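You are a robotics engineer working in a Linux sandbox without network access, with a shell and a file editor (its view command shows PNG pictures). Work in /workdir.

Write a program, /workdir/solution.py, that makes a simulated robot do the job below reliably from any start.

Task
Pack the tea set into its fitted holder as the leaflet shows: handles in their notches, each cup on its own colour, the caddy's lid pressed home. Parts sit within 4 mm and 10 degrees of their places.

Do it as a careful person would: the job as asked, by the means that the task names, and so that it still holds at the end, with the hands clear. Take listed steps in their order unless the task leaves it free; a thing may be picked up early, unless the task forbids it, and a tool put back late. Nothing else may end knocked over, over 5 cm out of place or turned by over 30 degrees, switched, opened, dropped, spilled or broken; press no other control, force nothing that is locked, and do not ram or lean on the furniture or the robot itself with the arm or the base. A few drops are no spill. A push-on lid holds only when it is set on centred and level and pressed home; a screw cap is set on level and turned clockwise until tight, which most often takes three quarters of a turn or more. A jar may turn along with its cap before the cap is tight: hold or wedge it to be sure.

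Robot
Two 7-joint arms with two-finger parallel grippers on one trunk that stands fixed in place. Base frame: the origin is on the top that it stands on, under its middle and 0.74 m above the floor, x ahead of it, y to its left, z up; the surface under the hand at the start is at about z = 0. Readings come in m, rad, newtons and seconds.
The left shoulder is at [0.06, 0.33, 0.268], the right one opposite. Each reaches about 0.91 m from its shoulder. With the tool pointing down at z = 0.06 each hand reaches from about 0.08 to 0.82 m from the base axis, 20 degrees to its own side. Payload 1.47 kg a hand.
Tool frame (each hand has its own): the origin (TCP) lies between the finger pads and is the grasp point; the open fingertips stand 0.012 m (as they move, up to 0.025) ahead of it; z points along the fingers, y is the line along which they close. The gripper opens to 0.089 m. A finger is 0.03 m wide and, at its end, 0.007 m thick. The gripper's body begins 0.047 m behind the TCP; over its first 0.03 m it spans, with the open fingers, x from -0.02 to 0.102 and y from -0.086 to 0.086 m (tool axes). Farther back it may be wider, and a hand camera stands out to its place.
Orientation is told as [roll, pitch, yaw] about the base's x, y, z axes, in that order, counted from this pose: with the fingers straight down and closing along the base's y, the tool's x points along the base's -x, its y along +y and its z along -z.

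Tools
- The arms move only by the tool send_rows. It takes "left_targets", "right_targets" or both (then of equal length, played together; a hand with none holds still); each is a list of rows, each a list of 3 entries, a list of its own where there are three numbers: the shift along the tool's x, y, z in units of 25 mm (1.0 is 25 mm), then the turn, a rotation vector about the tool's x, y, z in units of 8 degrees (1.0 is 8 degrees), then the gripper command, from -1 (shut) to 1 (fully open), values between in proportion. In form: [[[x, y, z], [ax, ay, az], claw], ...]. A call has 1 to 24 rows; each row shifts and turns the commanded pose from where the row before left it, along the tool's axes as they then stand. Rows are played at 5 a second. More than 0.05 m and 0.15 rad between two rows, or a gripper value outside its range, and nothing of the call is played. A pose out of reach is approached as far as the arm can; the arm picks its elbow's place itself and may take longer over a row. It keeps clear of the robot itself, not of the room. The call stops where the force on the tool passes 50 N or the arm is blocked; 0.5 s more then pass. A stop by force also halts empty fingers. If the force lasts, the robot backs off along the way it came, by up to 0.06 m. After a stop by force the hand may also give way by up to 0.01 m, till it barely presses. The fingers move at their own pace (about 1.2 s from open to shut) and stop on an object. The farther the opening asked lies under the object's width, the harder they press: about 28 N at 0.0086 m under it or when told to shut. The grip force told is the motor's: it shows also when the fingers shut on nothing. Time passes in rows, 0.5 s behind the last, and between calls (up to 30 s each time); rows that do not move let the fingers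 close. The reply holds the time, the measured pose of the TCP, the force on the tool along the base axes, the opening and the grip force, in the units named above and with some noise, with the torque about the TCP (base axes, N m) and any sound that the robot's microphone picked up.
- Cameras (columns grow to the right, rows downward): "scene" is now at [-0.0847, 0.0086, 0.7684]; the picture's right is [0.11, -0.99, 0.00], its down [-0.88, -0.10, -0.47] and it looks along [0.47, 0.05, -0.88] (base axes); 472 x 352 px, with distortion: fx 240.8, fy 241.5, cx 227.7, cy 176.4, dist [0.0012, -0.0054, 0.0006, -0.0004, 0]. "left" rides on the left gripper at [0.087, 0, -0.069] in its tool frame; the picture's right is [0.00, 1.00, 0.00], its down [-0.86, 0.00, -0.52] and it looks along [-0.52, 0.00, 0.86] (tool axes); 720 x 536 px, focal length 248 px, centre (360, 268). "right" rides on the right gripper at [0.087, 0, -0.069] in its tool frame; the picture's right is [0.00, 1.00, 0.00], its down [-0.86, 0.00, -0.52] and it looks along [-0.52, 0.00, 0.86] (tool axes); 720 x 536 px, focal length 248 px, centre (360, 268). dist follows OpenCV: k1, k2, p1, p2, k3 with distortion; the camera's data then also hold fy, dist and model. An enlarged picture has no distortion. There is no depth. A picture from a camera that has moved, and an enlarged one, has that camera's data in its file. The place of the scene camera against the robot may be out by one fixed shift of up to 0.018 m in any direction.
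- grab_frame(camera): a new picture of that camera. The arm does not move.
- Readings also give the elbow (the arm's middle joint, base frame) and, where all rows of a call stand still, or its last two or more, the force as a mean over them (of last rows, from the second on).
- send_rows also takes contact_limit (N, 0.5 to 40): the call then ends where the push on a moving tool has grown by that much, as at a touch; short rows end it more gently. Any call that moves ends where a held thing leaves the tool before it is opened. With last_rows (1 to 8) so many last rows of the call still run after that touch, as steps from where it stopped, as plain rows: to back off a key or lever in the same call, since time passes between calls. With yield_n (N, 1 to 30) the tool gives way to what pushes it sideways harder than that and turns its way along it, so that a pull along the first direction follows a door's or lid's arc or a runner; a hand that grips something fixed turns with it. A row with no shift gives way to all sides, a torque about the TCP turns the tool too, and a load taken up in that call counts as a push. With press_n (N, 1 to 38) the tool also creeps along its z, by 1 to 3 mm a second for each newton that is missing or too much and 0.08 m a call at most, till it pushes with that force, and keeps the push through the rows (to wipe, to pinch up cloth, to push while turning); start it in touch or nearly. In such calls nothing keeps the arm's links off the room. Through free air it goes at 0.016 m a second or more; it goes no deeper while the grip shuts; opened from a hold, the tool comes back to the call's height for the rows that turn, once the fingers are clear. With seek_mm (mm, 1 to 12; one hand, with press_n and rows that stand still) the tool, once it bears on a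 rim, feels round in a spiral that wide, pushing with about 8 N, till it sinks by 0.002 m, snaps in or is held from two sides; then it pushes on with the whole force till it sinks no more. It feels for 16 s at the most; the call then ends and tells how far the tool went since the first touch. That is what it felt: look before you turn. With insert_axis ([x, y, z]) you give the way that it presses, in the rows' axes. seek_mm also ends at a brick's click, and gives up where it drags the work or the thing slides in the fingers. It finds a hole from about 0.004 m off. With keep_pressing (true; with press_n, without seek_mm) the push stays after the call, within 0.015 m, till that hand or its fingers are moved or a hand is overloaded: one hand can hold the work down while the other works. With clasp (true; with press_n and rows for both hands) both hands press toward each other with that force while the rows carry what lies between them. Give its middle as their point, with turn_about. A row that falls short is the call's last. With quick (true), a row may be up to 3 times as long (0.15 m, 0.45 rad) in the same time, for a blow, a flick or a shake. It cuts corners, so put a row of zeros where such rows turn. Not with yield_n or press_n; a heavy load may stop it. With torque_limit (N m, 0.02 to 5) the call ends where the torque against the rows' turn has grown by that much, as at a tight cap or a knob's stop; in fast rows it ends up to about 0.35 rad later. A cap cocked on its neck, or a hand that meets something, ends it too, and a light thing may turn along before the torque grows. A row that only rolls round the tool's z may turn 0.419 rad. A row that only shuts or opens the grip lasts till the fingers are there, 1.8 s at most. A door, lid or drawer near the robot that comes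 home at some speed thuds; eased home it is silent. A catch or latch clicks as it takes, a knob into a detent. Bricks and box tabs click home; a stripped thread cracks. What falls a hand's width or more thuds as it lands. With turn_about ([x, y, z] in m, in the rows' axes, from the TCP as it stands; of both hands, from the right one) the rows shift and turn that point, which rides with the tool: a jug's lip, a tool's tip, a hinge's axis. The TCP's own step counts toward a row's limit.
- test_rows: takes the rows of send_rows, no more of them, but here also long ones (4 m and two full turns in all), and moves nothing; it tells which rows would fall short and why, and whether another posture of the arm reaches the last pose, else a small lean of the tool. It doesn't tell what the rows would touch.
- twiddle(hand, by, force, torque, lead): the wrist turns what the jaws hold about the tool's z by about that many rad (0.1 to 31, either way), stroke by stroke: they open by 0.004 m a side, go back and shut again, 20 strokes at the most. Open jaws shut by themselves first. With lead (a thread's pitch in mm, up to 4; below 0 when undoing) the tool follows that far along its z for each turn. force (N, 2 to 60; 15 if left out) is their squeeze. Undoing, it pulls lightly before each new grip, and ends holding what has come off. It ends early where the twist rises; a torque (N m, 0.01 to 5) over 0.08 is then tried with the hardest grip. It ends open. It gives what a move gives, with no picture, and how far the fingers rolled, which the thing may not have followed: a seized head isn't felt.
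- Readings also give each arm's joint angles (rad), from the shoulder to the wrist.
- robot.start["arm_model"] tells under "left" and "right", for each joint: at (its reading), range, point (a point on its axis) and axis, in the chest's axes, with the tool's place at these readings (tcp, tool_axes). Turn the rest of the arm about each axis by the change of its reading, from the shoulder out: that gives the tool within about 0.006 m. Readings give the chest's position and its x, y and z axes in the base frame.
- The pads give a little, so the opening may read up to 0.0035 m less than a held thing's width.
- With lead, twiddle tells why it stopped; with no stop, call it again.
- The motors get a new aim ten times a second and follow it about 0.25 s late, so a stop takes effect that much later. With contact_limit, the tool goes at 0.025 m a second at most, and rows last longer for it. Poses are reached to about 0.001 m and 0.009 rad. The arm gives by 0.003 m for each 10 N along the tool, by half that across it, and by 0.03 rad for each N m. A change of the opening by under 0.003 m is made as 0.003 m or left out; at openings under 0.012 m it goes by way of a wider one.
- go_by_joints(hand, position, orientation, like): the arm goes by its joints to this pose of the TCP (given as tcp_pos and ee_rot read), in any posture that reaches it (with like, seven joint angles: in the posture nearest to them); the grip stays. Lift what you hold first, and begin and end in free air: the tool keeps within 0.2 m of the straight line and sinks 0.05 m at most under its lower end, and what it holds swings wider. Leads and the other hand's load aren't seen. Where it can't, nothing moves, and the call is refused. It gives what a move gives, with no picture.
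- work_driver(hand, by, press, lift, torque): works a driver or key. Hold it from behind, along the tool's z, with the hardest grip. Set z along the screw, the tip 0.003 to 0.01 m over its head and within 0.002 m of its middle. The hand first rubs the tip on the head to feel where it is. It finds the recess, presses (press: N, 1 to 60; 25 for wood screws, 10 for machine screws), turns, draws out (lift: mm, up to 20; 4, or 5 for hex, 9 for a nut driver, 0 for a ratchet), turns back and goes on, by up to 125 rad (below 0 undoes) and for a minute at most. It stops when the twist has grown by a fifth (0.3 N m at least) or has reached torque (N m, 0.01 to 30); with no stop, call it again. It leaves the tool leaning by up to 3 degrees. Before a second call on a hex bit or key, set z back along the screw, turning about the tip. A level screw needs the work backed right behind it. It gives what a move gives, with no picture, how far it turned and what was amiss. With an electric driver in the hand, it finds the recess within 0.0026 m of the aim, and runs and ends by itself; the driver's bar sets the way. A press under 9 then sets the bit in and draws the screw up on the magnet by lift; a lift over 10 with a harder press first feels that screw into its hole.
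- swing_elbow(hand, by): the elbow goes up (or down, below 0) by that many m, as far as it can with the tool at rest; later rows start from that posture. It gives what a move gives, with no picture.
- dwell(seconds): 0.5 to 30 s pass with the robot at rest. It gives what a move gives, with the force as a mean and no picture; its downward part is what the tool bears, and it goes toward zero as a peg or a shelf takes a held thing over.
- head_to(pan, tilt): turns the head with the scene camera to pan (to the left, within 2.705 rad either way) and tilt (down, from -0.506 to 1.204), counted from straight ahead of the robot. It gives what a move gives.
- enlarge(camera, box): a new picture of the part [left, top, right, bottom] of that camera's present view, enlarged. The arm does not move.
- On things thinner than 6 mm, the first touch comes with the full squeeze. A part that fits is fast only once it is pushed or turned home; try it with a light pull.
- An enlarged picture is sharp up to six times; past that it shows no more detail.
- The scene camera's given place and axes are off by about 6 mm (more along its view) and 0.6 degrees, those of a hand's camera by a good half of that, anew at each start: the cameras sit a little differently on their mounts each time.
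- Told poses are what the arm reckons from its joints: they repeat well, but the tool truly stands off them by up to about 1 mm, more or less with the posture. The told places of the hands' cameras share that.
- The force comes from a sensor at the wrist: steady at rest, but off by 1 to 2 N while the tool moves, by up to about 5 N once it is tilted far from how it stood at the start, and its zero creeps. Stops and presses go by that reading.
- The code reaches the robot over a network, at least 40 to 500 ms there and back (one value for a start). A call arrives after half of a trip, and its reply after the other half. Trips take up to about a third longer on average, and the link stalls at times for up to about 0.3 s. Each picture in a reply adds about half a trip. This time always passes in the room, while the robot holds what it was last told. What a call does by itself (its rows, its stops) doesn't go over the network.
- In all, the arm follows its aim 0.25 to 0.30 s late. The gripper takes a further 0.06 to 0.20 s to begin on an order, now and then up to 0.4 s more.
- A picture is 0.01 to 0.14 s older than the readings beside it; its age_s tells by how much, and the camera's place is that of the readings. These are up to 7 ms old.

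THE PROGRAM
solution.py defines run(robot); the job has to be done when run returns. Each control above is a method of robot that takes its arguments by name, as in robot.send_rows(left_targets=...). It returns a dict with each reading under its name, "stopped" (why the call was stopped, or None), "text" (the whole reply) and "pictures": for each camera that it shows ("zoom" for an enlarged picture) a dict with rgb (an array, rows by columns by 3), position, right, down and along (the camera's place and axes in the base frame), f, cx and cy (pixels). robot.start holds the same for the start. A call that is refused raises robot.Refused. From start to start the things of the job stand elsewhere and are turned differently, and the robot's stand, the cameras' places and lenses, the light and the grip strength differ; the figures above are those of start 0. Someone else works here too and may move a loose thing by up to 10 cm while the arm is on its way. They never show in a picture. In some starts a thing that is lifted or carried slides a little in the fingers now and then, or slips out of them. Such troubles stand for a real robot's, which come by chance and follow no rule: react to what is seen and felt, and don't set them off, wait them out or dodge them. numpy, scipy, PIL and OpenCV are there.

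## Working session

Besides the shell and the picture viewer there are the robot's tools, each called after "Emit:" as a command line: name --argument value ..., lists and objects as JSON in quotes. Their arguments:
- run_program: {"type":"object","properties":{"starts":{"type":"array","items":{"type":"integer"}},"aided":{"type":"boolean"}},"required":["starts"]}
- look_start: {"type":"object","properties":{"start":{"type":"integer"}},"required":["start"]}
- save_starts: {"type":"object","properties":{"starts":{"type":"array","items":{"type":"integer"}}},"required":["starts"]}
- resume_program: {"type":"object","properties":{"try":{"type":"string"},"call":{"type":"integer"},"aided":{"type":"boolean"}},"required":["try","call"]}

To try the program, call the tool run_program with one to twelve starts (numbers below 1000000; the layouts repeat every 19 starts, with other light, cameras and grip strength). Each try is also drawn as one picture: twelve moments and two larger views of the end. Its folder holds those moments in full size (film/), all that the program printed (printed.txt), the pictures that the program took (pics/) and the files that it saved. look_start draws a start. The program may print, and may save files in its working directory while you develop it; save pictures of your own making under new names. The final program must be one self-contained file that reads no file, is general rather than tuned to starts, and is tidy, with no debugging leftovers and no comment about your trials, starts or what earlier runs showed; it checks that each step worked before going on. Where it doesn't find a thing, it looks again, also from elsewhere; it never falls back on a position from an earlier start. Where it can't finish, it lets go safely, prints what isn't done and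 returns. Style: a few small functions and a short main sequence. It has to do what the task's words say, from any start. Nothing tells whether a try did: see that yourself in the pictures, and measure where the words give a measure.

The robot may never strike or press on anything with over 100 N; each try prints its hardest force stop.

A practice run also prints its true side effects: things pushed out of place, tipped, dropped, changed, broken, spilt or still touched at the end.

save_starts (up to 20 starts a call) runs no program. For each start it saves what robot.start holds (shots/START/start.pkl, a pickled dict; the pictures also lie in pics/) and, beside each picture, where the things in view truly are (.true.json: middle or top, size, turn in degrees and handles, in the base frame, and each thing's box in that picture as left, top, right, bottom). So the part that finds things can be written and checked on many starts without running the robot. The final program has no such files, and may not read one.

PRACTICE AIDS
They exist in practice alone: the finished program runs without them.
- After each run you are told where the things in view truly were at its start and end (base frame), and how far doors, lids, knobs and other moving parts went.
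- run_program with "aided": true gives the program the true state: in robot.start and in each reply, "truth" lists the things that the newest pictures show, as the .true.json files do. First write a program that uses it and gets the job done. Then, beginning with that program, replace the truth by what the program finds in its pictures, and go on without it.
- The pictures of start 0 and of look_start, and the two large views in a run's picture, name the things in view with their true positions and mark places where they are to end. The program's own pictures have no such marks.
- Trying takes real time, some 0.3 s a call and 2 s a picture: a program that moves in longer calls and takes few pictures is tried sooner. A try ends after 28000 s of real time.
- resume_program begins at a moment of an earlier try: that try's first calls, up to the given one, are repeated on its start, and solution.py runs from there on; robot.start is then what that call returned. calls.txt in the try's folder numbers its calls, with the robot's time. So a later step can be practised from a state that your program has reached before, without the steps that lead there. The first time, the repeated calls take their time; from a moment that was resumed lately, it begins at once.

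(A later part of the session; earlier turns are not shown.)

```bash
cd /workdir && cat src/3_vision.py
```

```text
# ---------------------------------------------------------------- seeing

def camera_pose(picture):
    pose = frame(picture['position'])
    pose[:3, :3] = Rotation.from_matrix(np.c_[picture['right'], picture['down'], picture['along']]).as_matrix()
    return pose


class View:
    """A hand camera's picture. Blinds are solids that hide what lies behind them."""

    def __init__(self, picture, hand, blinds=()):
        self.hand = hand
        self.told = camera_pose(picture)
        focal = picture['f']
        self.lens = np.array([[focal, 0, picture['cx'] - 0.5, 0], [0, focal, picture['cy'] - 0.5, 0], [0, 0, 1, 0]])
        self.set_mount(hand.mount)
        self.rgb = np.asarray(picture['rgb'], np.float32) / 255
        self.image = cv2.GaussianBlur(np.sqrt(self.rgb), (0, 0), 0.8)
        self.clear = np.pad(np.ones(np.array(self.rgb.shape[:2]) - 8, np.float32), 4)
        self.floor, self.layers = -1, {}
        self.hide(blinds)

    def set_mount(self, mount):
        self.camera = self.told @ mount
        self.projection = self.lens @ inv(self.camera)

    def hide(self, blinds):
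        for solid in blinds:
            if apply(inv(self.camera), solid)[:, 2].min() > 0.005:
                hull = cv2.convexHull(self.pixels(solid)).astype(np.int32)
                cv2.fillConvexPoly(self.clear, hull, 0)
                cv2.polylines(self.clear, [hull], True, 0, 5)

    def without(self, blinds=(), floor=-1):
        """The same view with more hidden: what lies behind the blinds or lower than the floor."""
        view = copy(self)
        view.clear, view.floor, view.layers = self.clear.copy(), floor, {}
        view.hide(blinds)
        return view

    def pixels(self, points):
        flat = np.asarray(points, np.float32).reshape(-1, 1, 3)
        return cv2.perspectiveTransform(flat, self.projection).reshape(*points.shape[:-1], 2)

    def sample(self, layer, points):
        """The layer's values at a two-dimensional array of points; zero outside the picture."""
        return cv2.remap(layer, self.pixels(points), None, cv2.INTER_LINEAR)

    def sees(self, points):
        return (self.sample(self.clear, points[None])[0] > 0.99) & (points[:, 2] > self.floor)

    def grain(self, blur):
        """For each pixel: how clearly an edge runs there, as cosine and sine of twice its angle, and if it is seen."""
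        if blur not in self.layers:
            dx, dy = (cv2.Sobel(self.image, cv2.CV_32F, *order) / 4 for order in ((1, 0), (0, 1)))
            xx, yy, xy = (dx * dx).sum(2), (dy * dy).sum(2), (dx * dy).sum(2)
            grain = cv2.GaussianBlur(np.dstack([yy - xx, -2 * xy]) / (xx + yy + 0.04 ** 2)[..., None], (0, 0), blur)
            self.layers[blur] = np.dstack([grain, np.ones_like(xx)]) * self.clear[..., None]
        return self.layers[blur]

    @cached_property
    def tint(self):
        logs = np.log(cv2.GaussianBlur(self.rgb, (0, 0), 1.5) + 0.02)
        return logs - logs.mean(2, keepdims=True)

    def likeness(self, tints):
        """For each pixel, from 0 to 1: how much it looks like one of the tints."""
        if tints not in self.layers:
            near = [norm(self.tint - self.hand.board_tint - tint, axis=2) / (0.07 + 0.17 * norm(tint)) for tint in tints]
            self.layers[tints] = np.float32(1 / (1 + np.min(near, axis=0) ** 4))
        return self.layers[tints]


def gather(views, layer_of, points):
    """The values of each view's layer at those of the points that it sees."""
    return np.concatenate([view.sample(layer_of(view), points[None])[0][view.sees(points)] for view in views])


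def along(loop, step):
    """Evenly spaced points on a closed line, and its direction at them."""
    sides = np.roll(loop, -1, 0) - loop
    ends = np.r_[0, np.cumsum(norm(sides, axis=1))]
    places = np.arange(step / 2, ends[-1], step)
    side = np.searchsorted(ends, places) - 1
    directions = sides[side] / np.diff(ends)[side, None]
    return loop[side] + directions * (places - ends[side])[:, None], directions


def outline(shape, pose, view, step=2 * MM):
    """Points and directions of the edges that the shape shows in the view: its rims and its silhouettes."""
    loops = [solid[cv2.convexHull(view.pixels(apply(pose, solid)), returnPoints=False)[:, 0]] for solid in shape.solids]
    points, directions = (np.vstack(column) for column in zip(*(along(loop, step) for loop in shape.rims + loops)))
    eye, shown = apply(inv(pose), view.camera[:3, 3]), np.ones(len(points), bool)
    for loop, faces in zip(loops, shape.faces):
        front = faces[faces[:, :3] @ eye + faces[:, 3] > 0]
        sides = np.cross(loop - eye, np.roll(loop, -1, 0) - eye)
        shown &= (points @ front[:, :3].T + front[:, 3] > -0.6 * MM).any(1) | ((points - eye) @ sides.T < 0).any(1)
    return apply(pose, points[shown]), directions[shown] @ pose[:3, :3].T


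def support(view, points, directions, shifts, blur=1.2):
    """For each shift of an outline: how well its points lie on edges that run its way, and how many are seen."""
    run = view.pixels(points + MM * directions) - view.pixels(points)
    angle = 2 * np.arctan2(run[:, 1], run[:, 0])
    shifted = np.tile(np.float32(shifts), len(points)) + np.float32(points).ravel()
    grain = view.sample(view.grain(blur), shifted.reshape(len(shifts), -1, 3))
    return grain[..., 0] @ np.cos(angle) + grain[..., 1] @ np.sin(angle), grain[..., 2].sum(1)


def evidence(shape, pose, views, keys_only=False):
    """The support for the outline, or for its handle and spout alone, and the number of points seen."""
    total = np.zeros(2)
    for view in views:
        points, directions = outline(shape, pose, view)
        seen = view.sees(points) & (shape.beyond_round(pose, points) if keys_only else True)
        if seen.any():
            total += np.ravel(support(view, points[seen], directions[seen], np.zeros((1, 3))))
    return total


def edge_offsets(shape, pose, view, reach):
    """The outline's visible points, their normals, how far along these an edge lies, and how sure that is."""
    points, directions = outline(shape, pose, view)
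    seen = view.sees(points)
    points, directions = points[seen], directions[seen]
    normals = unit(np.cross(points - view.camera[:3, 3], directions))
    if not seen.any():
        return points, normals, np.zeros(0), np.zeros(0)
    step = apart(pose, view.camera) / view.lens[0, 0] / 2
    reach = max(reach, 2 * step)
    count = int(3 * reach / step) + 3
    places = np.arange(-count, count + 1) * step
    across = points[:, None] + places[:, None] * normals[:, None]
    profile = sum(view.sample(view.image, across + shift * MM * directions[:, None]) for shift in (-0.6, 0, 0.6)) / 3
    slope = norm(profile[:, 2:] - profile[:, :-2], axis=2)
    before, here, after = slope[:, :-2], slope[:, 1:-1], slope[:, 2:]
    peak = (here > after) & (here >= before)
    offsets = places[2:-2] + peak * step * (after - before) / np.maximum(4 * here - 2 * after - 2 * before, 1e-9)
    weights = peak * here ** 2 / (here ** 2 + 0.025 ** 2) * np.exp(-0.5 * (offsets / reach) ** 2)
    total = weights.sum(1)
    return points, normals, (weights * offsets).sum(1) / (total + 1e-9), total / (total + 0.15)


def least_step(rows, trust, gone):
    """The step that best meets the rows of slopes, offsets and weights, where trust holds back what has gone so far."""
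    slopes, offsets, weights = map(np.concatenate, zip(*rows))
    return np.linalg.solve(slopes.T @ (slopes * weights[:, None]) + np.diag(trust), slopes.T @ (weights * offsets) - trust * gone)


# How much a fit trusts the pose that it starts from: in x, y, z, and in the turns about them.
FREE = np.array([0.1, 0.1, 0.1, 1e-4, 1e-4, 1e-4])
STANDING = np.array([0.1, 0.1, 100, 1e-4, 1e-4, 1e-4])
HELD = np.array([5, 5, 5, 1e-3, 1e-3, 1e-3])
UPRIGHT = np.array([0.1, 0.1, 0.1, 1e9, 1e9, 1e-4])
LEVEL = np.array([0.1, 0.1, 1e9, 1e9, 1e9, 1e-4])
MOUNT = np.array([0.3, 0.3, 0.3, 0.1, 0.1, 0.1])
REACHES = np.array([4, 4, 3, 2.5, 2, 1.5, 1.5, 1, 1, 0.7, 0.5, 0.4, 0.4]) * MM
WIDELY, NEARBY, CLOSELY = REACHES, REACHES[3:], REACHES[7:]


def fit(shape, pose, views, trust=FREE, reaches=NEARBY):
    """Draw the pose onto the edges in the views. Gives the pose and the share of its outline that lies on edges."""
    gone = np.zeros(6)
    for reach in reaches:
        rows = []
        for view in views:
            points, normals, offsets, weights = edge_offsets(shape, pose, view, reach)
            levers, axis = np.cross(points - pose[:3, 3], normals), pose[:3, 2]
            levers -= np.outer(levers @ axis * ~shape.beyond_round(pose, points), axis)
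            rows.append((np.c_[normals, levers], offsets, weights))
        step = least_step(rows, trust, gone)
        pose, gone = nudged(pose, step), gone + step
    hits, seen = evidence(shape, pose, views)
    return pose, hits / (seen + 10)


def by_score(found):
    return found[1]


def match(part, guesses, views, trust):
    """Fit a part from each guess, with a liking for the first. Gives the best pose and a score for outline and colour."""
    fits = [fit(part.shape, guess, views, trust, reaches) for guess in guesses for reaches in (NEARBY, CLOSELY)]
    pose, score = fits[np.argmax([score + 0.02 * (k < 2) for k, (_, score) in enumerate(fits)])]
    likeness = gather(views, lambda view: view.likeness(part.tints), apply(pose, part.shape.surface))
    return pose, score * min(1, 0.2 + 1.5 * likeness.sum() / (len(likeness) + 1))


def settled(shape, pose):
    """The pose set down on the table, the board or the holder, if it is that near one of them."""
    drop = min(np.subtract((TABLE_TOP, BOARD_TOP, HOLDER_TOP), shape.lowest(pose)), key=abs)
    return raised(pose, drop) if abs(drop) < 4 * MM else pose


def match_resting(part, pose, views):
    """Match a part that rests on something near the pose, upright by preference."""
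    top = (0, 0, part.height * MM)
    tips = [np.cross(pose[:3, 2], (0, 0, 1))] * int(tilt_of(pose) < 20 * DEG) + [np.zeros(3)]
    return match(part, [settled(part.shape, nudged(pose, np.r_[0, 0, 0, tip], top)) for tip in tips], views, STANDING)


def match_held(part, pose, view, tool):
    """Match a part that was gripped in the pose, and may have slid down or swung between the fingers since."""
    grip = (0, 0, part.height * MM)
    return match(part, [nudged(pose, np.r_[0, 0, -slide * MM, swing * DEG * tool[:3, 1]], grip)
                        for slide in (0, 3, 6, 9) for swing in (0, 10, -10)], [view], HELD)


def search(shape, views, spots, turns, count, coarse):
    """Try the shape in every turn at every spot. Gives the best poses that lie apart, best first."""
    hits, seen = tally = np.zeros((2, len(turns), len(spots)))
    tiles = np.unique(np.round(spots[:, :2] / 0.16), axis=0, return_inverse=True)[1].ravel()
    for tile in (np.flatnonzero(tiles == number) for number in range(tiles.max() + 1)):
        middle = spots[tile].mean(0)
        for view in (view for view in views if shape is LEAFLET or view.sees(spots[tile]).any()):
            for k, turn in enumerate(turns):
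                lines = outline(shape, frame(middle) @ turn, view, 7 * MM * coarse)
                tally[:, k, tile] += support(view, *lines, spots[tile] - middle, 1.2 * coarse)
    score = hits / (seen + 0.1 * seen.max() + 1)
    turn, score, poses = score.argmax(0), score.max(0), []
    while len(poses) < count and score.max() > -1:
        best = score.argmax()
        poses.append(frame(spots[best]) @ turns[turn[best]])
        score[norm(spots - spots[best], axis=1) < 15 * MM] = -1
    return poses


def grid(x0, x1, y0, y1, z, step):
    x, y = np.meshgrid(np.arange(x0, x1, step), np.arange(y0, y1, step))
    return np.c_[x.ravel(), y.ravel(), np.full(x.size, z)]


def spins(count):
    return [frame(yaw=angle) for angle in circle(count)]


def lyings(shape, most):
    """Ways in which the shape may lie on the origin, tipped by up to so many degrees."""
    turns = [spin @ frame(pitch=tilt) @ spin.T for tilt in np.arange(0, most + 1, 12) * DEG
             for spin in spins(int(26 * np.sin(tilt)) + 1)]
    points = [apply(turn, shape.surface) for turn in turns]
    return [frame(-np.r_[p[:, :2].mean(0), p[:, 2].min()]) @ turn for turn, p in zip(turns, points)]


def promising(part, views, spots, count=2500):
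    """The spots at which the views show the part's colour, with edges round about."""
    middles = np.array_split(spots + (0, 0, part.shape.surface[:, 2].mean()), len(spots) // 30000 + 1)
    total = np.zeros((len(spots), 2))
    for view in views:
        edges = cv2.GaussianBlur(norm(view.grain(1.2)[..., :2], axis=2), (0, 0), 14)
        layer = np.dstack([edges * cv2.GaussianBlur(view.likeness(part.tints), (0, 0), 5) * view.clear, view.clear])
        total += np.vstack([view.sample(layer, points[None])[0] for points in middles])
    return spots[np.argsort(-total[:, 0] / (total[:, 1] + 0.3))[:count]]


def turned(shape, pose, views):
    """The pose turned about its own axis so that handle and spout lie best on edges."""
    return max((pose @ spin for spin in spins(90)), key=lambda trial: evidence(shape, trial, views, True) @ (1, -0.1))


def sightings(part, views, spots, most_tilt):
    """Poses in which the part may stand at the spots, each with its score."""
    shape, spots = part.shape, promising(part, views, spots)
    body = Shape(shape.solids[:1], shape.rims) if shape in (TEAPOT, PITCHER) else shape
    turns, coarse = (spins(90), 1.5) if shape is TONGS else (lyings(body, most_tilt), 1)
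    poses = [fit(body, pose, views)[0] for pose in search(body, views, spots, turns, 4, coarse)]
    return [match_resting(part, pose if body is shape else turned(shape, pose, views), views) for pose in poses]


def find_rigid(shape, views, spots, turns, trust):
    """The best pose of a large thing, and its score."""
    return max((fit(shape, pose, views, trust, WIDELY) for pose in search(shape, views, spots, turns, 3, 2.5)), key=by_score)


def calibrate(holder, mount, views):
    """Fit the holder's pose and the small error of the camera's mount to views of one camera. Gives both."""
    error = np.r_[mount[:3, 3], turn_of(mount)]
    for reach in np.repeat(NEARBY, 2):
        rows = []
        for view in views:
            view.set_mount(nudged(np.eye(4), error))
            points, normals, offsets, weights = edge_offsets(HOLDER, holder, view, reach)
            axes, eye = view.camera[:3, :3], view.camera[:3, 3]
            rows.append((np.c_[normals, np.cross(points - holder[:3, 3], normals),
                               -normals @ axes, -np.cross(points - eye, normals) @ axes], offsets, weights))
        step = least_step(rows, np.r_[LEVEL, MOUNT], np.r_[np.zeros(6), error])
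        holder, error = nudged(holder, step[:6]), error + step[6:]
    return holder, nudged(np.eye(4), error)
```

```bash
cd /workdir && cat src/4_hand.py src/9_dev.py build.sh
```

```text
# ---------------------------------------------------------------- moving

DOWN = np.diag([-1.0, 1.0, -1.0, 1.0])
WIDE, TOUCH = 89.4 * MM, 5
FAR_BOX, NEAR_BOX = [130, 0, 590, 342], [150, 140, 570, 453]


class Setback(Exception):
    """A step didn't go as it should."""


def fingertip(width):
    """How far the fingertips stand ahead of the tool's origin at this opening."""
    return np.sqrt(0.055 ** 2 - (width / 2 - 0.0089) ** 2) - 0.03


def fingers(width):
    half, tip = width / 2 / MM, fingertip(width) / MM
    return [block(-15, 15, side * half, side * (half + thick), tip - back, tip - front) for side in (1, -1)
            for front, back, thick in ((0, 10, 8), (10, 37, 14), (37, 55, 28), (55, 95, 50))]


def gripper(width):
    return fingers(width) + [block(-25, 25, -52, 52, -90, -45), block(-22, 102, -18, 18, -110, -55),
                             block(-50, 50, -55, 55, -260, -90)]


def clearance(boxes, tool, cloud):
    """For each box in the tool's frame: its distance from the cloud's points and from the board's top."""
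    local = apply(inv(tool), cloud)
    local = local[(np.abs(local - (0.01, 0, -0.09)) < (0.13, 0.12, 0.22)).all(1)]
    outside = (np.maximum(np.maximum(box.min(0) - local, local - box.max(0)), 0) for box in boxes)
    return np.minimum([np.sqrt(np.einsum('ij,ij->i', out, out).min(initial=1)) for out in outside],
                      apply(tool, np.array(boxes))[..., 2].min(1) - BOARD_TOP)


class Hand:
    def __init__(self, robot, side):
        self.robot, self.side = robot, side
        self.base = np.array(robot.start['arm_model'][side]['point'][0][:2])
        self.sign = np.sign(self.base[1])
        self.rest = frame((0.32, 0.48 * self.sign, 0.33), yaw=np.pi) @ DOWN
        self.mount, self.board_tint, self.holder = np.eye(4), 0, None
        self.opening, self.heard = WIDE, ''
        self.note(robot.start)
        self.tool_from_camera = inv(camera_pose(robot.start['pictures'][side])) @ self.pose

    def note(self, reply):
        self.pose = frame(reply[self.side + '_tcp_pos'], *reply[self.side + '_ee_rot']) @ DOWN
        self.width = reply[self.side + '_grip_width']
        self.heard += ''.join(line for line in reply['text'].splitlines() if line.startswith('heard'))
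        return reply

    def polar(self, pose):
        """A tool pose as radius and bearing from the arm's base, height, roll, pitch, and the wrist's twist."""
        x, y = pose[:2, 3] - self.base
        roll, pitch, yaw = Rotation.from_matrix((pose @ DOWN)[:3, :3]).as_euler('xyz')
        bearing = np.arctan2(y, x)
        return np.array([np.hypot(x, y), bearing, pose[2, 3], roll, pitch, (yaw - bearing) % (2 * np.pi) - np.pi])

    def unpolar(self, radius, bearing, z, roll, pitch, twist):
        x, y = self.base + radius * np.array([np.cos(bearing), np.sin(bearing)])
        return frame((x, y, z), roll, pitch, twist + bearing + np.pi) @ DOWN

    def way(self, start, goal, step, turn=0.14):
        """Poses from start to goal that go round the arm's base and keep the wrist within its range."""
        a, b = self.polar(start), self.polar(goal)
        radius, bearing, z, roll, pitch, twist = b - a
        count = max(norm([radius, bearing * max(a[0], b[0]), z]) / step, (np.hypot(roll, pitch) + abs(twist + bearing)) / turn)
        return [self.unpolar(*point) for point in np.linspace(a, b, int(count) + 2)[1:]]

    def targets(self, path):
        steps = [inv(a) @ b for a, b in zip([self.pose] + path, path)]
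        claw = float(np.clip(2 * self.opening / WIDE - 1, -1, 1))
        return {self.side + '_targets': [[(step[:3, 3] / 0.025).tolist(), (turn_of(step) / (8 * DEG)).tolist(), claw]
                                         for step in steps]}

    def reaches(self, *goals):
        path = [self.pose]
        for goal in goals:
            path += self.way(path[-1], goal, 0.15, 0.8)
        return 'every row is in reach' in self.robot.test_rows(**self.targets(path[1:][:24]))['text']

    def play(self, path, **options):
        """Send the poses as rows. Gives the reason if a call was stopped."""
        rows = self.targets(path)[self.side + '_targets']
        for first in range(0, len(rows), 24):
            reply = self.note(self.robot.send_rows(**{self.side + '_targets': rows[first:first + 24]}, **options))
            log('   rows', self.side, len(rows), options, mm(self.pose), 'off', mm(inv(path[:first + 24][-1]) @ self.pose), 'w %.1f' % (self.width / MM), np.round(reply[self.side + '_contact_force'], 1), reply['stopped'], reply['time_s'], extra(reply))  #D
            if reply['stopped']:
                return reply['stopped']
        return None

    def move(self, *goals, step=20 * MM):
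        """Go through the goals, and make up for what is missing at the last."""
        for _ in range(3):
            path = [self.pose]
            for goal in goals:
                path += self.way(path[-1], goal, step)
            stopped = self.play(path[1:] + path[-1:])
            if stopped:
                raise Setback(stopped)
            if apart(self.pose, goals[-1]) < 3 * MM:
                return
            goals = goals[-1:]
        raise Setback('the arm fell short')

    def feel(self, goal):
        """Go slowly to the goal, or till something is touched. Gives the distance that is left."""
        self.play(self.way(self.pose, goal, 4 * MM), contact_limit=TOUCH)
        return apart(self.pose, goal)

    def travel(self, goal, cloud, load=None):
        """Go to the goal, over the things on the way, but no higher than that takes."""
        boxes = gripper(max(self.opening, self.width)) + ([] if load is None else [load])
        margin, step = (20 * MM, 30 * MM) if load is None else (10 * MM, 20 * MM)
        path = [self.pose] + self.way(self.pose, goal, step)
        lifts = [next((lift for lift in np.arange(0, 0.2, 5 * MM) if clearance(boxes, raised(pose, lift), cloud).min() > margin), 0.2)
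                 for pose in path]
        self.move(*map(raised, path, maximum_filter1d(lifts, 3)), goal, step=step * 1.2)

    def grip(self, opening):
        self.opening = opening
        self.play([self.pose] * 2)

    def look(self, box):
        picture = self.robot.enlarge(camera=self.side, box=box)['pictures']['zoom']
        self.pose = camera_pose(picture) @ self.tool_from_camera
        return keep(View(picture, self, [apply(self.pose, finger) for finger in fingers(self.width)]), picture)  #D
        return View(picture, self, [apply(self.pose, finger) for finger in fingers(self.width)])

    def unwind(self):
        """Rise and go to rest by the joints, in the posture that leaves the wrist in the middle of its range."""
        self.move(raised(self.pose, max(0, 0.35 - self.pose[2, 3])), step=40 * MM)
        self.note(self.robot.go_by_joints(hand=self.side, position=self.rest[:3, 3].tolist(), orientation=[0, 0, np.pi],
                                          like=[-0.5, -0.5, 0, 2.2, 0, 1.4, -0.5]))




import pickle, time, re
_LOG = open('log.txt', 'w'); _VIEWS = []; _TRUTH = {}
def log(*a): print(*a, file=_LOG, flush=True)
def mm(T): return '[%.1f %.1f %.1f | %.1f %.1f %.1f]' % (*(T[:3, 3] / MM), *(Rotation.from_matrix((T @ DOWN if T[2, 2] < 0 else T)[:3, :3]).as_euler('xyz') / DEG))
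def extra(reply):
    return ' '.join(l for l in reply['text'].split('\n') if not re.match(r'(time_s|left|right|chest|head|truth)', l))[:300]
def keep(view, picture):
    h = view.hand; log('   pic', Spy.n, h.side)
    _VIEWS.append(dict(n=Spy.n, side=h.side, pose=h.pose, width=h.width, mount=h.mount, pic={k: v for k, v in picture.items() if k != 'rgb'}, truth=Spy.truth))
    pickle.dump(_VIEWS, open('views.pkl', 'wb'))
    return view
class Spy:
    n = 0; truth = None
    def __init__(s, robot): s.r = robot; s.start = robot.start; s.Refused = robot.Refused
    def __getattr__(s, name):
        def call(**k):
            Spy.n += 1
            r = getattr(s.r, name)(**k)
            if name == 'enlarge': Spy.truth = r.get('truth')
            return r
        return call
def finish(job):
    pickle.dump({h.side: (h.mount, h.board_tint) for h in job.hands}, open('hands.pkl', 'wb'))
    log('cpu', time.process_time())
#!/bin/bash
cd /workdir
cat src/[1-5]_*.py src/9_dev.py > solution.py
cat src/[1-5]_*.py | grep -v '#D$' > dev/final.py
cp dev/final.py dev/core.py
python -c "import ast;ast.parse(open('solution.py').read());ast.parse(open('dev/final.py').read())" && wc -l dev/final.py
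```

```bash
cd /workdir && cat src/5_job.py
```

```text
# ---------------------------------------------------------------- the job

SEEN = 0.3                  # the least score of a thing that is there
SPARE, SLACK = 13 * MM, 8 * MM      # by which the jaws open wider than a part, to take it and to let it go
HOVER = 12 * MM             # of a held part over its seat's rim, for the last look
SURVEY = [(0.37, 0.38, 180), (0.27, 0.33, 90), (0.42, 0.38, -90), (0.27, 0.16, -90), (0.29, 0.02, 0), (0.38, 0.02, 180)]


def grips(part):
    """Tool poses in the part's frame, by lean about the jaws' line, turn about the part's axis and shift along it."""
    turns = [0] if part.shape is TONGS else range(-45, 46, 15) if part.shape.keyed else range(-90, 90, 15)
    shifts = range(-30, 31, 10) if part.shape is TONGS else [0]
    back = frame((0, 0, part.depth * MM - fingertip(part.width * MM)))
    return {(lean, turn + half, shift):
            frame((shift * MM, 0, part.height * MM), yaw=(turn + half) * DEG) @ DOWN @ frame(pitch=lean * DEG) @ back
            for lean in range(-45, 46, 15) for turn in turns for half in (0, 180) for shift in shifts}


def load_box(part, held):
    points = apply(held, part.shape.surface)
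    return block(*np.c_[points.min(0), points.max(0)].ravel() / MM)


class Job:
    def __init__(self, robot):
        self.robot, self.parts = robot, tea_set()
        self.hands = [Hand(robot, 'left'), Hand(robot, 'right')]
        self.hand, self.leaflet = self.hands[0], None

    # What stands where

    def where(self, part):
        """A packed part's pose is kept in the holder's frame, a loose part's in the robot's."""
        return self.hand.holder @ part.pose if part.packed else part.pose

    def seat(self, part):
        if part.base:
            rim = self.where(part.base) @ frame((0, 0, part.base.shape.rims[0][0, 2]))
            return frame(rim[:3, 3] - (0, 0, part.sunk * MM))
        return self.hand.holder @ frame(np.r_[part.well, -part.sunk] * MM, yaw=-90 * DEG)

    def cloud(self, but=None):
        things = [(HOLDER, self.hand.holder), (LEAFLET, self.leaflet)]
        things += [(part.shape, self.where(part)) for part in self.parts if part is not but]
        return np.vstack([np.zeros((0, 3))] + [apply(pose, shape.surface) for shape, pose in things if pose is not None])

    def packed_solids(self):
        return [apply(self.where(part), solid) for part in self.parts if part.packed for solid in part.shape.solids]

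    def rest(self):
        if apart(self.hand.pose, self.hand.rest) > 0.02:
            self.hand.move(raised(self.hand.pose, max(0, 0.2 - self.hand.pose[2, 3])), step=40 * MM)
            self.hand.travel(self.hand.rest, self.cloud())

    def use(self, hand):
        if hand is not self.hand:
            self.rest()
            self.hand = hand
        return hand

    # Finding things

    def view_from(self, pose, box=FAR_BOX):
        self.hand.travel(pose, self.cloud())
        return self.hand.look(box)

    def find_holder(self, views):
        """Find the holder in two views that face each other, and calibrate the hand's camera on it."""
        spots, turns = grid(0.2, 0.5, -0.25, 0.25, HOLDER_TOP, 7 * MM), spins(80)
        views = [view.without(self.packed_solids()) for view in views]
        (first, score), (second, _) = (find_rigid(HOLDER, [view], spots, turns) for view in views)
        if score < SEEN or apart(first, second) > 0.04:
            raise Setback('the holder was not found')
        hand = self.hand
        hand.holder, hand.mount = calibrate(frame((first + second)[:3, 3] / 2, yaw=turn_of(first)[2]), views)
        for yaw in (90 * DEG, -90 * DEG):
            over = hand.holder @ frame((0, 0, 0.11), yaw=yaw * hand.sign) @ DOWN
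            views.append(self.view_from(over, NEAR_BOX).without(self.packed_solids()))
        hand.holder, hand.mount = calibrate(hand.holder, views)
        board = apply(hand.holder, along(rectangle(-110, 110, -180, 180, -28), 5 * MM)[0])
        hand.board_tint = np.median(gather(views[:2], lambda view: view.tint, board), axis=0)
        log('holder', hand.side, mm(hand.holder), 'mount', mm(hand.mount), '%.2f' % score)  #D

    def share_wells(self, views):
        """Give each cup the well of its colour."""
        cups = [part for part in self.parts if part.shape is CUP]
        floors = [apply(self.hand.holder, ring(4, -cups[0].sunk, *well)) for well in CUP_WELLS]
        likeness = [[gather(views, lambda view: view.likeness(cup.tints), floor).mean() for floor in floors] for cup in cups]
        for cup, well in zip(cups, linear_sum_assignment(likeness, maximize=True)[1]):
            cup.well = CUP_WELLS[well]

    def on_holder(self, spots, margin=0):
        return (np.abs(apply(inv(self.hand.holder), spots))[:, :2] < np.add((0.095, 0.14), margin)).all(1)

    def assign(self, parts, found):
        """Share the places of the sightings among the parts, so that their scores add up to the most."""
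        for part in parts:
            part.pose = None
        taken = [apply(self.where(part), part.shape.surface.mean(0)) for part in self.parts if part.pose is not None]
        places, best = [], {}
        for part, pose, score in sorted(found, key=lambda sighting: -sighting[2]):
            points = apply(pose, part.shape.surface)
            if score > SEEN and points[:, 2].min() > -5 * MM and all(norm(points.mean(0) - p) > 0.025 for p in taken):
                place = next((k for k, p in enumerate(places) if norm((points.mean(0) - p)[:2]) < 0.03), len(places))
                places += [points.mean(0)] * (place == len(places))
                best.setdefault((parts.index(part), place), (score, pose))
        scores = [[best.get((row, place), [0])[0] for place in range(len(places))] for row in range(len(parts))]
        for pair in zip(*linear_sum_assignment(scores, maximize=True)):
            if pair in best:
                parts[pair[0]].pose = best[pair][1]
                log('found', parts[pair[0]].name, mm(best[pair][1]), '%.2f' % best[pair][0])  #D

    def survey(self, height=0.3):
        """Look over the table with both hands for the holder, the leaflet and the parts that are not packed."""
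        loose, found, all_views = [part for part in self.parts if not part.packed], [], []
        for hand in self.hands[::-1]:
            self.use(hand)
            views = [self.view_from(frame((x, y * hand.sign, height), yaw=yaw * hand.sign * DEG) @ DOWN) for x, y, yaw in SURVEY]
            self.find_holder(views[-2:])
            for view in views:
                view.set_mount(hand.mount)
            spots = grid(0.04, 0.6, -0.03, 0.64, 3 * MM, 2.5 * MM) * (1, hand.sign, 1)
            spots = spots[~self.on_holder(spots, 0.01)]
            found += [(part, *sighting) for part in loose for sighting in sightings(part, views, spots, 24)]
            all_views += views
        self.assign(loose, [(part, pose, score) for part, pose, score in found if pose[2, 3] < 0.015])
        if self.leaflet is None:
            self.share_wells(all_views[-2:])
            self.leaflet, _ = find_rigid(LEAFLET, all_views, grid(0.4, 0.7, -0.3, 0.3, 0, 7 * MM),
                                         [frame(yaw=yaw * DEG) for yaw in range(-30, 31, 3)])
            log('leaflet', mm(self.leaflet), _)  #D

    def look_round(self, part):
        """Look for a part from three sides of the place where it was last."""
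        near = part.pose
        hand = self.use(min(self.hands, key=lambda hand: norm(near[:2, 3] - hand.base)))
        radius, bearing = hand.polar(near)[:2]
        views = [self.view_from(hand.unpolar(max(radius, 0.24), bearing, 0.22, 0, 0, twist * DEG)) for twist in (-80, 0, 80)]
        x, y = near[:2, 3]
        spots = grid(x - 0.15, x + 0.15, y - 0.15, y + 0.15, 3 * MM, 2.5 * MM)
        spots[self.on_holder(spots), 2] = HOLDER_TOP
        found = sightings(part, views, spots, 180) + [match(part, near, views)]
        self.assign([part], [(part, *sighting) for sighting in found])

    # Choosing a grip

    def costs(self, part, pose, spare):
        """For each grip that has room with the part at the pose: how awkward it is."""
        cloud = np.vstack([self.cloud(but=part), apply(pose, part.shape.surface)])
        local = apply(inv(pose), cloud)
        cloud = cloud[(norm(local[:, :2], axis=1) > (part.width / 2 + 5) * MM) & (norm(local, axis=1) < 0.3)]
        boxes, costs = gripper(part.width * MM + spare), {}
        for (lean, turn, shift), grip in grips(part).items():
            tool = pose @ grip
            twist, wrist = abs(self.hand.polar(tool)[5]), self.hand.polar(tool @ frame((0, 0, -0.2)))[0]
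            if twist < 160 * DEG and wrist > 0.14 and min(room := clearance(boxes, tool, cloud)) > 1.5 * MM:
                costs[lean, turn, shift] = (np.maximum(6 * MM / room - 0.4, 0).sum() + (abs(lean) + abs(shift)) / 30
                                            + (twist / (150 * DEG)) ** 4 + max(0, 0.2 - wrist) / 0.03
                                            + part.shape.keyed * (1 + np.cos(turn * DEG)) / 4)
        return costs

    def plan(self, part):
        """Choose the hand and its grip, and how the part is to be turned in its seat for this grip to have room."""
        table = grips(part)
        for hand in sorted(self.hands, key=lambda hand: norm(part.pose[:2, 3] - hand.base)):
            self.use(hand)
            seat = self.seat(part)
            picks, puts = self.costs(part, part.pose, SPARE), self.costs(part, raised(seat, part.gap * MM), SLACK)
            pairs = [(picks[a] + puts[b], a, b) for a in picks for b in puts
                     if a == b or a[0] == b[0] and not part.shape.keyed]
            tried, out_of_reach = 0, set()
            for cost, a, b in sorted(pairs):
                if a in out_of_reach or tried > 40:
                    continue
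                tried += 1
                pick, put = part.pose @ table[a], seat @ table[b]
                if not hand.reaches(raised(pick, 0.06), pick):
                    out_of_reach.add(a)
                elif hand.reaches(raised(pick, 0.03), raised(put, 0.05), put):
                    log('plan', part.name, hand.side, a, b, '%.2f %.2f' % (picks[a], puts[b]), 'tries', tried)  #D
                    return table[a], frame(yaw=(b[1] - a[1]) * DEG)
        raise Setback('no grip has room')

    # Handling a part

    def pick(self, part, grip):
        """Look at the part from close by, grip it and lift it. Gives its pose in the hand."""
        hand = self.hand
        hand.opening = part.width * MM + SPARE
        pose, score = match(part, part.pose, [self.view_from(raised(part.pose @ grip, 0.06), NEAR_BOX)])
        log('close', part.name, mm(pose), 'moved', mm(inv(part.pose) @ pose), '%.2f' % score)  #D
        if score < SEEN or apart(pose, part.pose) > 6 * MM:
            raise Setback('it is not where it was')
        part.pose = pose
        hand.move(raised(pose @ grip, 0.045))
        if hand.feel(pose @ grip) > 3 * MM:
            raise Setback('the fingers met something')
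        hand.grip(0)
        if abs(hand.width - part.width * MM) > 4 * MM:
            raise Setback('the grip missed it')
        held = inv(hand.pose) @ pose
        hand.move(raised(hand.pose, 15 * MM), step=8 * MM)
        return self.measure(part, held, hand.look(NEAR_BOX))

    def measure(self, part, held, view):
        hand = self.hand
        pose, score = match(part, hand.pose @ held, [view])
        log('held', part.name, mm(inv(hand.pose) @ pose), 'slid', mm(inv(held) @ inv(hand.pose) @ pose), '%.2f' % score)  #D
        if hand.width < part.width * MM / 2:
            raise Setback('it slipped out')
        return inv(hand.pose) @ pose

    def line_up(self, part, held, spin):
        """Carry the part over its seat and look at both. Gives the part's pose in the hand."""
        hand = self.hand
        for _ in range(4):
            hover = raised(self.seat(part) @ spin @ inv(held), part.sunk * MM + HOVER)
            if apart(hand.pose, hover) > 8 * MM:
                hand.travel(hover, self.cloud(but=part), load_box(part, held))
            else:
                hand.move(hover)
            view = hand.look(NEAR_BOX)
            held = self.measure(part, held, view)
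            blinds = self.packed_solids() + [apply(hand.pose @ held, solid) for solid in part.shape.solids]
            hand.holder, score = fit(HOLDER, hand.holder, [view.without(blinds)], UPRIGHT)
            off = inv(raised(self.seat(part) @ spin, part.sunk * MM + HOVER)) @ hand.pose @ held
            log('hover', mm(hand.holder), '%.2f' % score, 'off', mm(off))  #D
            if norm(off[:3, 3]) < 2 * MM and norm(turn_of(off)) < 3 * DEG:
                break
        return held

    def put(self, part, held, spin):
        """Lower the part into its seat, by touch."""
        hand = self.hand
        for _ in range(3):
            held = self.line_up(part, held, spin)
            seated = self.seat(part) @ spin @ inv(held)
            hand.move(raised(seated, (part.sunk + 5) * MM))
            hand.feel(raised(seated, (part.gap or -4) * MM))
            part.pose = hand.pose @ held
            log('lowered', part.name, mm(inv(self.seat(part) @ spin) @ part.pose))  #D
            if hand.pose[2, 3] - seated[2, 3] < (part.gap + 3) * MM:
                return
            hand.move(raised(seated, part.sunk * MM + HOVER), step=8 * MM)
        raise Setback('it does not go into its seat')

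    def let_go(self, part):
        self.hand.grip(part.width * MM + SLACK)
        self.hand.move(raised(self.hand.pose, 0.05), step=10 * MM)

    def check(self, part):
        """See that the part sits in its seat."""
        seat = self.seat(part)
        view = self.hand.look(NEAR_BOX).without(floor=seat[2, 3] + part.sunk * MM)
        pose, score = match(part, seat, [view], UPRIGHT)
        log('check', part.name, mm(inv(seat) @ pose), '%.2f' % score)  #D
        if score < SEEN or apart(pose, seat) > 4 * MM or norm(turn_of(inv(seat) @ pose)) > 8 * DEG:
            raise Setback('it does not sit in its seat')
        part.pose = fit(part.shape, seat, [view], LEVEL)[0] if part.shape is CADDY else seat
        log('level', mm(inv(seat) @ fit(part.shape, seat, [view], LEVEL)[0]))  #D

    def press(self, lid):
        """Push the lid home with the shut fingertips on its middle, till it snaps."""
        hand = self.hand
        top = lid.pose[:3, 3] + (0, 0, lid.shape.surface[:, 2].max() + fingertip(0))
        tool = hand.unpolar(*hand.polar(frame(top))[:3], 0, 0, hand.polar(hand.pose)[5])
        hand.grip(0)
        for _ in range(3):
            hand.move(raised(tool, 0.015))
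            hand.feel(raised(tool, -4 * MM))
            hand.play([hand.pose] * 15, press_n=38)
            hand.move(raised(hand.pose, 0.035), step=10 * MM)
            if 'snap' in hand.heard:
                return
        raise Setback('it does not snap home')

    def pack(self, part):
        grip, spin = self.plan(part)
        self.hand.heard = ''
        try:
            self.put(part, self.pick(part, grip), spin)
        except Setback:
            if self.hand.opening == 0:
                part.pose = self.hand.pose @ inv(grip)
            raise
        finally:
            self.let_go(part)
        self.check(part)
        if part.shape is CADDY_LID:
            self.press(part)
        part.pose, part.packed = inv(self.hand.holder) @ part.pose, True


def run(robot):
    robot = Spy(robot)  #D
    job = Job(robot)
    for hand in job.hands:
        hand.unwind()
    job.survey()
    for part in job.parts:
        for _ in range(4):
            if part.base and not part.base.packed:
                break
            try:
                if part.pose is None:
                    job.survey(0.24)
                if part.pose is None:
                    break
                job.pack(part)
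                break
            except Setback as setback:
                print(f'{part.name}: {setback}')
                log('SETBACK', part.name, setback)  #D
                if part.pose is not None:
                    job.look_round(part)
    job.rest()
    left = [part.name for part in job.parts if not part.packed]
    print('Not packed: ' + ', '.join(left) if left else 'The tea set is packed.')
    finish(job)  #D
```

```bash
cd /workdir && ls dev runs && cat dev/replay.py dev/near.py dev/slides.py && cat H L && cat dev/t_calib.py
```

```text
dev:
base.py
calib0.py
core.py
final.py
geo.py
mont.py
mount14.pkl
mounts.pkl
near.py
refine.py
replay.py
shape.py
shape2.py
shape3.py
shape4.py
show.py
slides.py
sub.py
survey_script.py
t_calib.py
t_holder.py
t_parts.py
t_show.py
track.py
vis0.py

runs:
002_start1
003_start0
004_start14
005_start14
006_start0
007_start19
007_start20
007_start21
007_start22
007_start23
007_start24
007_start25
007_start26
007_start27
007_start28
007_start29
007_start30
008_start0
009_start19
010_start19
010_start20
011_start0
012_start38
012_start40
012_start41
012_start42
012_start43
012_start45
013_start41
014_start0
import sys,pickle,types,glob,json; sys.path.insert(0,'dev')
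from core import *; from show import *
from PIL import Image
NAMES={'teapot':'clay teapot','pitcher':'white pitcher','infuser':'deep infuser','sieve':'shallow sieve','teapot lid':'clay teapot lid','caddy':'red tea caddy','caddy lid':'gold caddy lid','tongs':'bamboo tongs',**{c+' cup':f'small {c} cup' for c in CUP_TINTS}}
PARTS={p.name:p for p in tea_set()}
def middle(part,pose):
    P=np.vstack(part.shape.solids); return apply(pose,(P.max(0)+P.min(0))/2)
def mm(T): return '[%.1f %.1f %.1f | %.1f %.1f %.1f]' % (*(T[:3, 3] / MM), *(Rotation.from_matrix((T @ DOWN if T[2, 2] < 0 else T)[:3, :3]).as_euler('xyz') / DEG))
def unmm(s):
    v=[float(x) for x in s.replace('|',' ').strip('[] ').split()]; return frame(np.array(v[:3])*MM,*(np.array(v[3:])*DEG))
class Run:
    def __init__(s,d):
        s.d=glob.glob('runs/'+d+'*')[0]; s.V={v['n']:v for v in pickle.load(open(s.d+'/views.pkl','rb'))}; s.h={}; s.files=dict(zip(s.V,sorted(glob.glob(s.d+'/pics/*_zoom.png'),key=lambda f:int(f.split('/')[-1].split('_')[0]))))
        for side in ('left','right'):
            s.h[side]=types.SimpleNamespace(side=side,mount=[v['mount'] for v in s.V.values() if v['side']==side][-1],board_tint=0)
        for side,h in s.h.items():
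            vs=[s.view(n) for n,v in s.V.items() if v['side']==side][:6]
            H=unmm([l for l in open(s.d+'/log.txt') if l.startswith('holder '+side)][0].split('[')[1].split(']')[0]); h.holder=H
            h.board_tint=np.median(gather(vs,lambda v:v.tint,apply(H,along(rectangle(-110,110,-180,180,-28),5*MM)[0])),0)
    def view(s,n):
        v=s.V[n]; pic=dict(v['pic'],rgb=np.array(Image.open(s.files[n]).convert('RGB')))
        w=View(pic,s.h[v['side']],[apply(v['pose'],f) for f in fingers(v['width'])]); w.tool=v['pose']; w.truth={t['name']:t for t in v['truth'] or []}; return w
def full(v,items=()):
    im=(v.rgb*255*(.75+.25*v.clear[...,None])).astype(np.uint8)
    for sh,p,col in items:
        for u in v.pixels(outline(sh,p,v,3*MM)[0]): cv2.circle(im,(int(u[0]*16),int(u[1]*16)),16,col,-1,cv2.LINE_AA,4)
    return im
# collect near views with the true pose of flat-standing parts
import sys; sys.path.insert(0,'dev')
from replay import *
import re,os
def entries(d):
    n=None; out=[]
    for l in open(glob.glob('runs/'+d+'*')[0]+'/log.txt'):
        if l.startswith('   pic'): n=int(l.split()[1])
        m=re.match(r'(close|held|check) (.*?) (\[.*?\]).* (-?[\d.]+)$',l)
        if m: out.append((m[1],m[2],n,unmm(m[3])@(DOWN if m[1]=='held' else np.eye(4)),float(m[4])))
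    return out
def collect(runs,skip=()):
    """per part: list of (tag, kind, view, pose with true height)"""
    out={}
    for d in runs:
        R=Run(d); flat={}
        for kind,name,n,T,q in entries(d):
            side=R.V[n]['side']
            if (d,side) in skip: continue
            p=PARTS[name]
            if kind=='close':
                v=R.view(n); t=v.truth.get(NAMES[name]); flat[name]=None
                if t and q>.3 and tilt_of(T)<6*DEG and abs(t['centre'][2]-middle(p,frame((0,0,.006)))[2])<.0008 and norm(np.array(t['centre'])-middle(p,T))<.006:
                    P=frame((*T[:2,3],.006),yaw=np.arctan2(T[1,0],T[0,0])); flat[name]=[P,None,0]
                    out.setdefault(name,[]).append((f'{d}:{n}','close',v,P,np.array(t['centre'])))
                    # tool pose when the jaws shut
                    L=open(R.d+'/log.txt').read().split(f'   pic {n} ')[1].split('\n'); rows=[l for l in L if l.startswith('   rows')]
                    flat[name][1]=unmm(rows[2].split('[')[1].split(']')[0])@DOWN
            elif kind=='held' and flat.get(name) and flat[name][2]<2:
                v=R.view(n); flat[name][2]+=1
                out[name].append((f'{d}:{n}','held',v,v.tool@inv(flat[name][1])@flat[name][0],None))
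            elif kind=='check': flat[name]=None
    return out
RUNS=['010_start20','012_start38','012_start40','012_start41','012_start42','012_start43','012_start45']
SKIP=[('012_start41','left')]
def zoom(v,shape,T,size=400,dots=True):
    u=v.pixels(apply(T,shape.surface)); c=(u.min(0)+u.max(0))/2; h=int((u.max(0)-u.min(0)).max()/2+8); k=size/(2*h)
    M=np.array([[k,0,size/2-k*c[0]],[0,k,size/2-k*c[1]]]); im=cv2.warpAffine((v.rgb**.7*255).astype(np.uint8),M,(size,size),flags=cv2.INTER_CUBIC)
    if dots:
        for a in v.pixels(outline(shape,T,v,4*MM)[0]): cv2.circle(im,tuple(int(x) for x in M@np.r_[a,1]),1,(0,255,255),-1)
    return im
import sys; sys.path.insert(0,'dev')
from near import *
for d in sys.argv[1:]:
    V={v['n']:v for v in pickle.load(open(glob.glob('runs/'+d+'*')[0]+'/views.pkl','rb'))}; prev=None
    for kind,name,n,T,q in entries(d):
        t={t['name']:t for t in V[n]['truth'] or []}.get(NAMES[name])
        if kind!='held' or t is None:
            if kind=='close': prev=None
            continue
        c=apply(inv(V[n]['pose']),np.array(t['centre']))/MM; e=middle(PARTS[name],T)/MM
        if prev is not None and norm(c-prev)>1.9: print(d,n,name,'true slide',np.round(c-prev,1),'err',np.round(e-c,1),q)
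        elif norm(e-c)>3 and name not in('pitcher',): print(d,n,name,'     err',np.round(e-c,1),q)
        prev=c
#!/bin/bash
grep -n -v "^   " runs/$1*/log.txt | cut -c1-150 | sed -n "${2:-1},${3:-400}p"
#!/bin/bash
# L run from-pattern count : full log lines
grep -n -m1 -A${3:-40} -- "$2" runs/$1*/log.txt | sed -e 's/the force on the tool changed by as much as was asked; the commanded pose now lies on the line of the rows[^.]*/TOUCH/' -e "s/{'contact_limit': \([0-9]*\)}/c\1/" -e 's/ {} / /' -e 's/ None / /' | cut -c1-${4:-230}
import sys; sys.path.insert(0,'dev')
from replay import *
cv2.setNumThreads(1)
spots, turns = grid(0.2, 0.5, -0.25, 0.25, HOLDER_TOP, 7 * MM), spins(80)
for d in sys.argv[1:]:
    R=Run(d)
    for side in R.h:
        R.h[side].mount=np.eye(4)
        ns=[n for n,v in R.V.items() if v['side']==side][:8]
        vs=[R.view(n) for n in ns]
        T=np.array(vs[4].truth['fitted tea holder']['centre'])*1e3
        (a,s),(b,_)=(find_rigid(HOLDER,[v],spots,turns,FREE) for v in vs[4:6])
        H=frame((*(a+b)[:2,3]/2,HOLDER_TOP),yaw=np.arctan2(a[1,0],a[0,0]))
        H,m=calibrate(H,inv(vs[4].told)@H@inv(a)@vs[4].camera,vs[4:6]); a=mm(H)
        H,m=calibrate(H,m,vs[4:8]); e=evidence(HOLDER,H,vs[4:8]); print(d,side[0],T[:2],a,mm(H),mm(m),'%.2f %.2f'%(s,e[0]/e[1]),flush=True)
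        pickle.dump((H,m),open(R.d+f'/cal_{side}.pkl','wb'))
```

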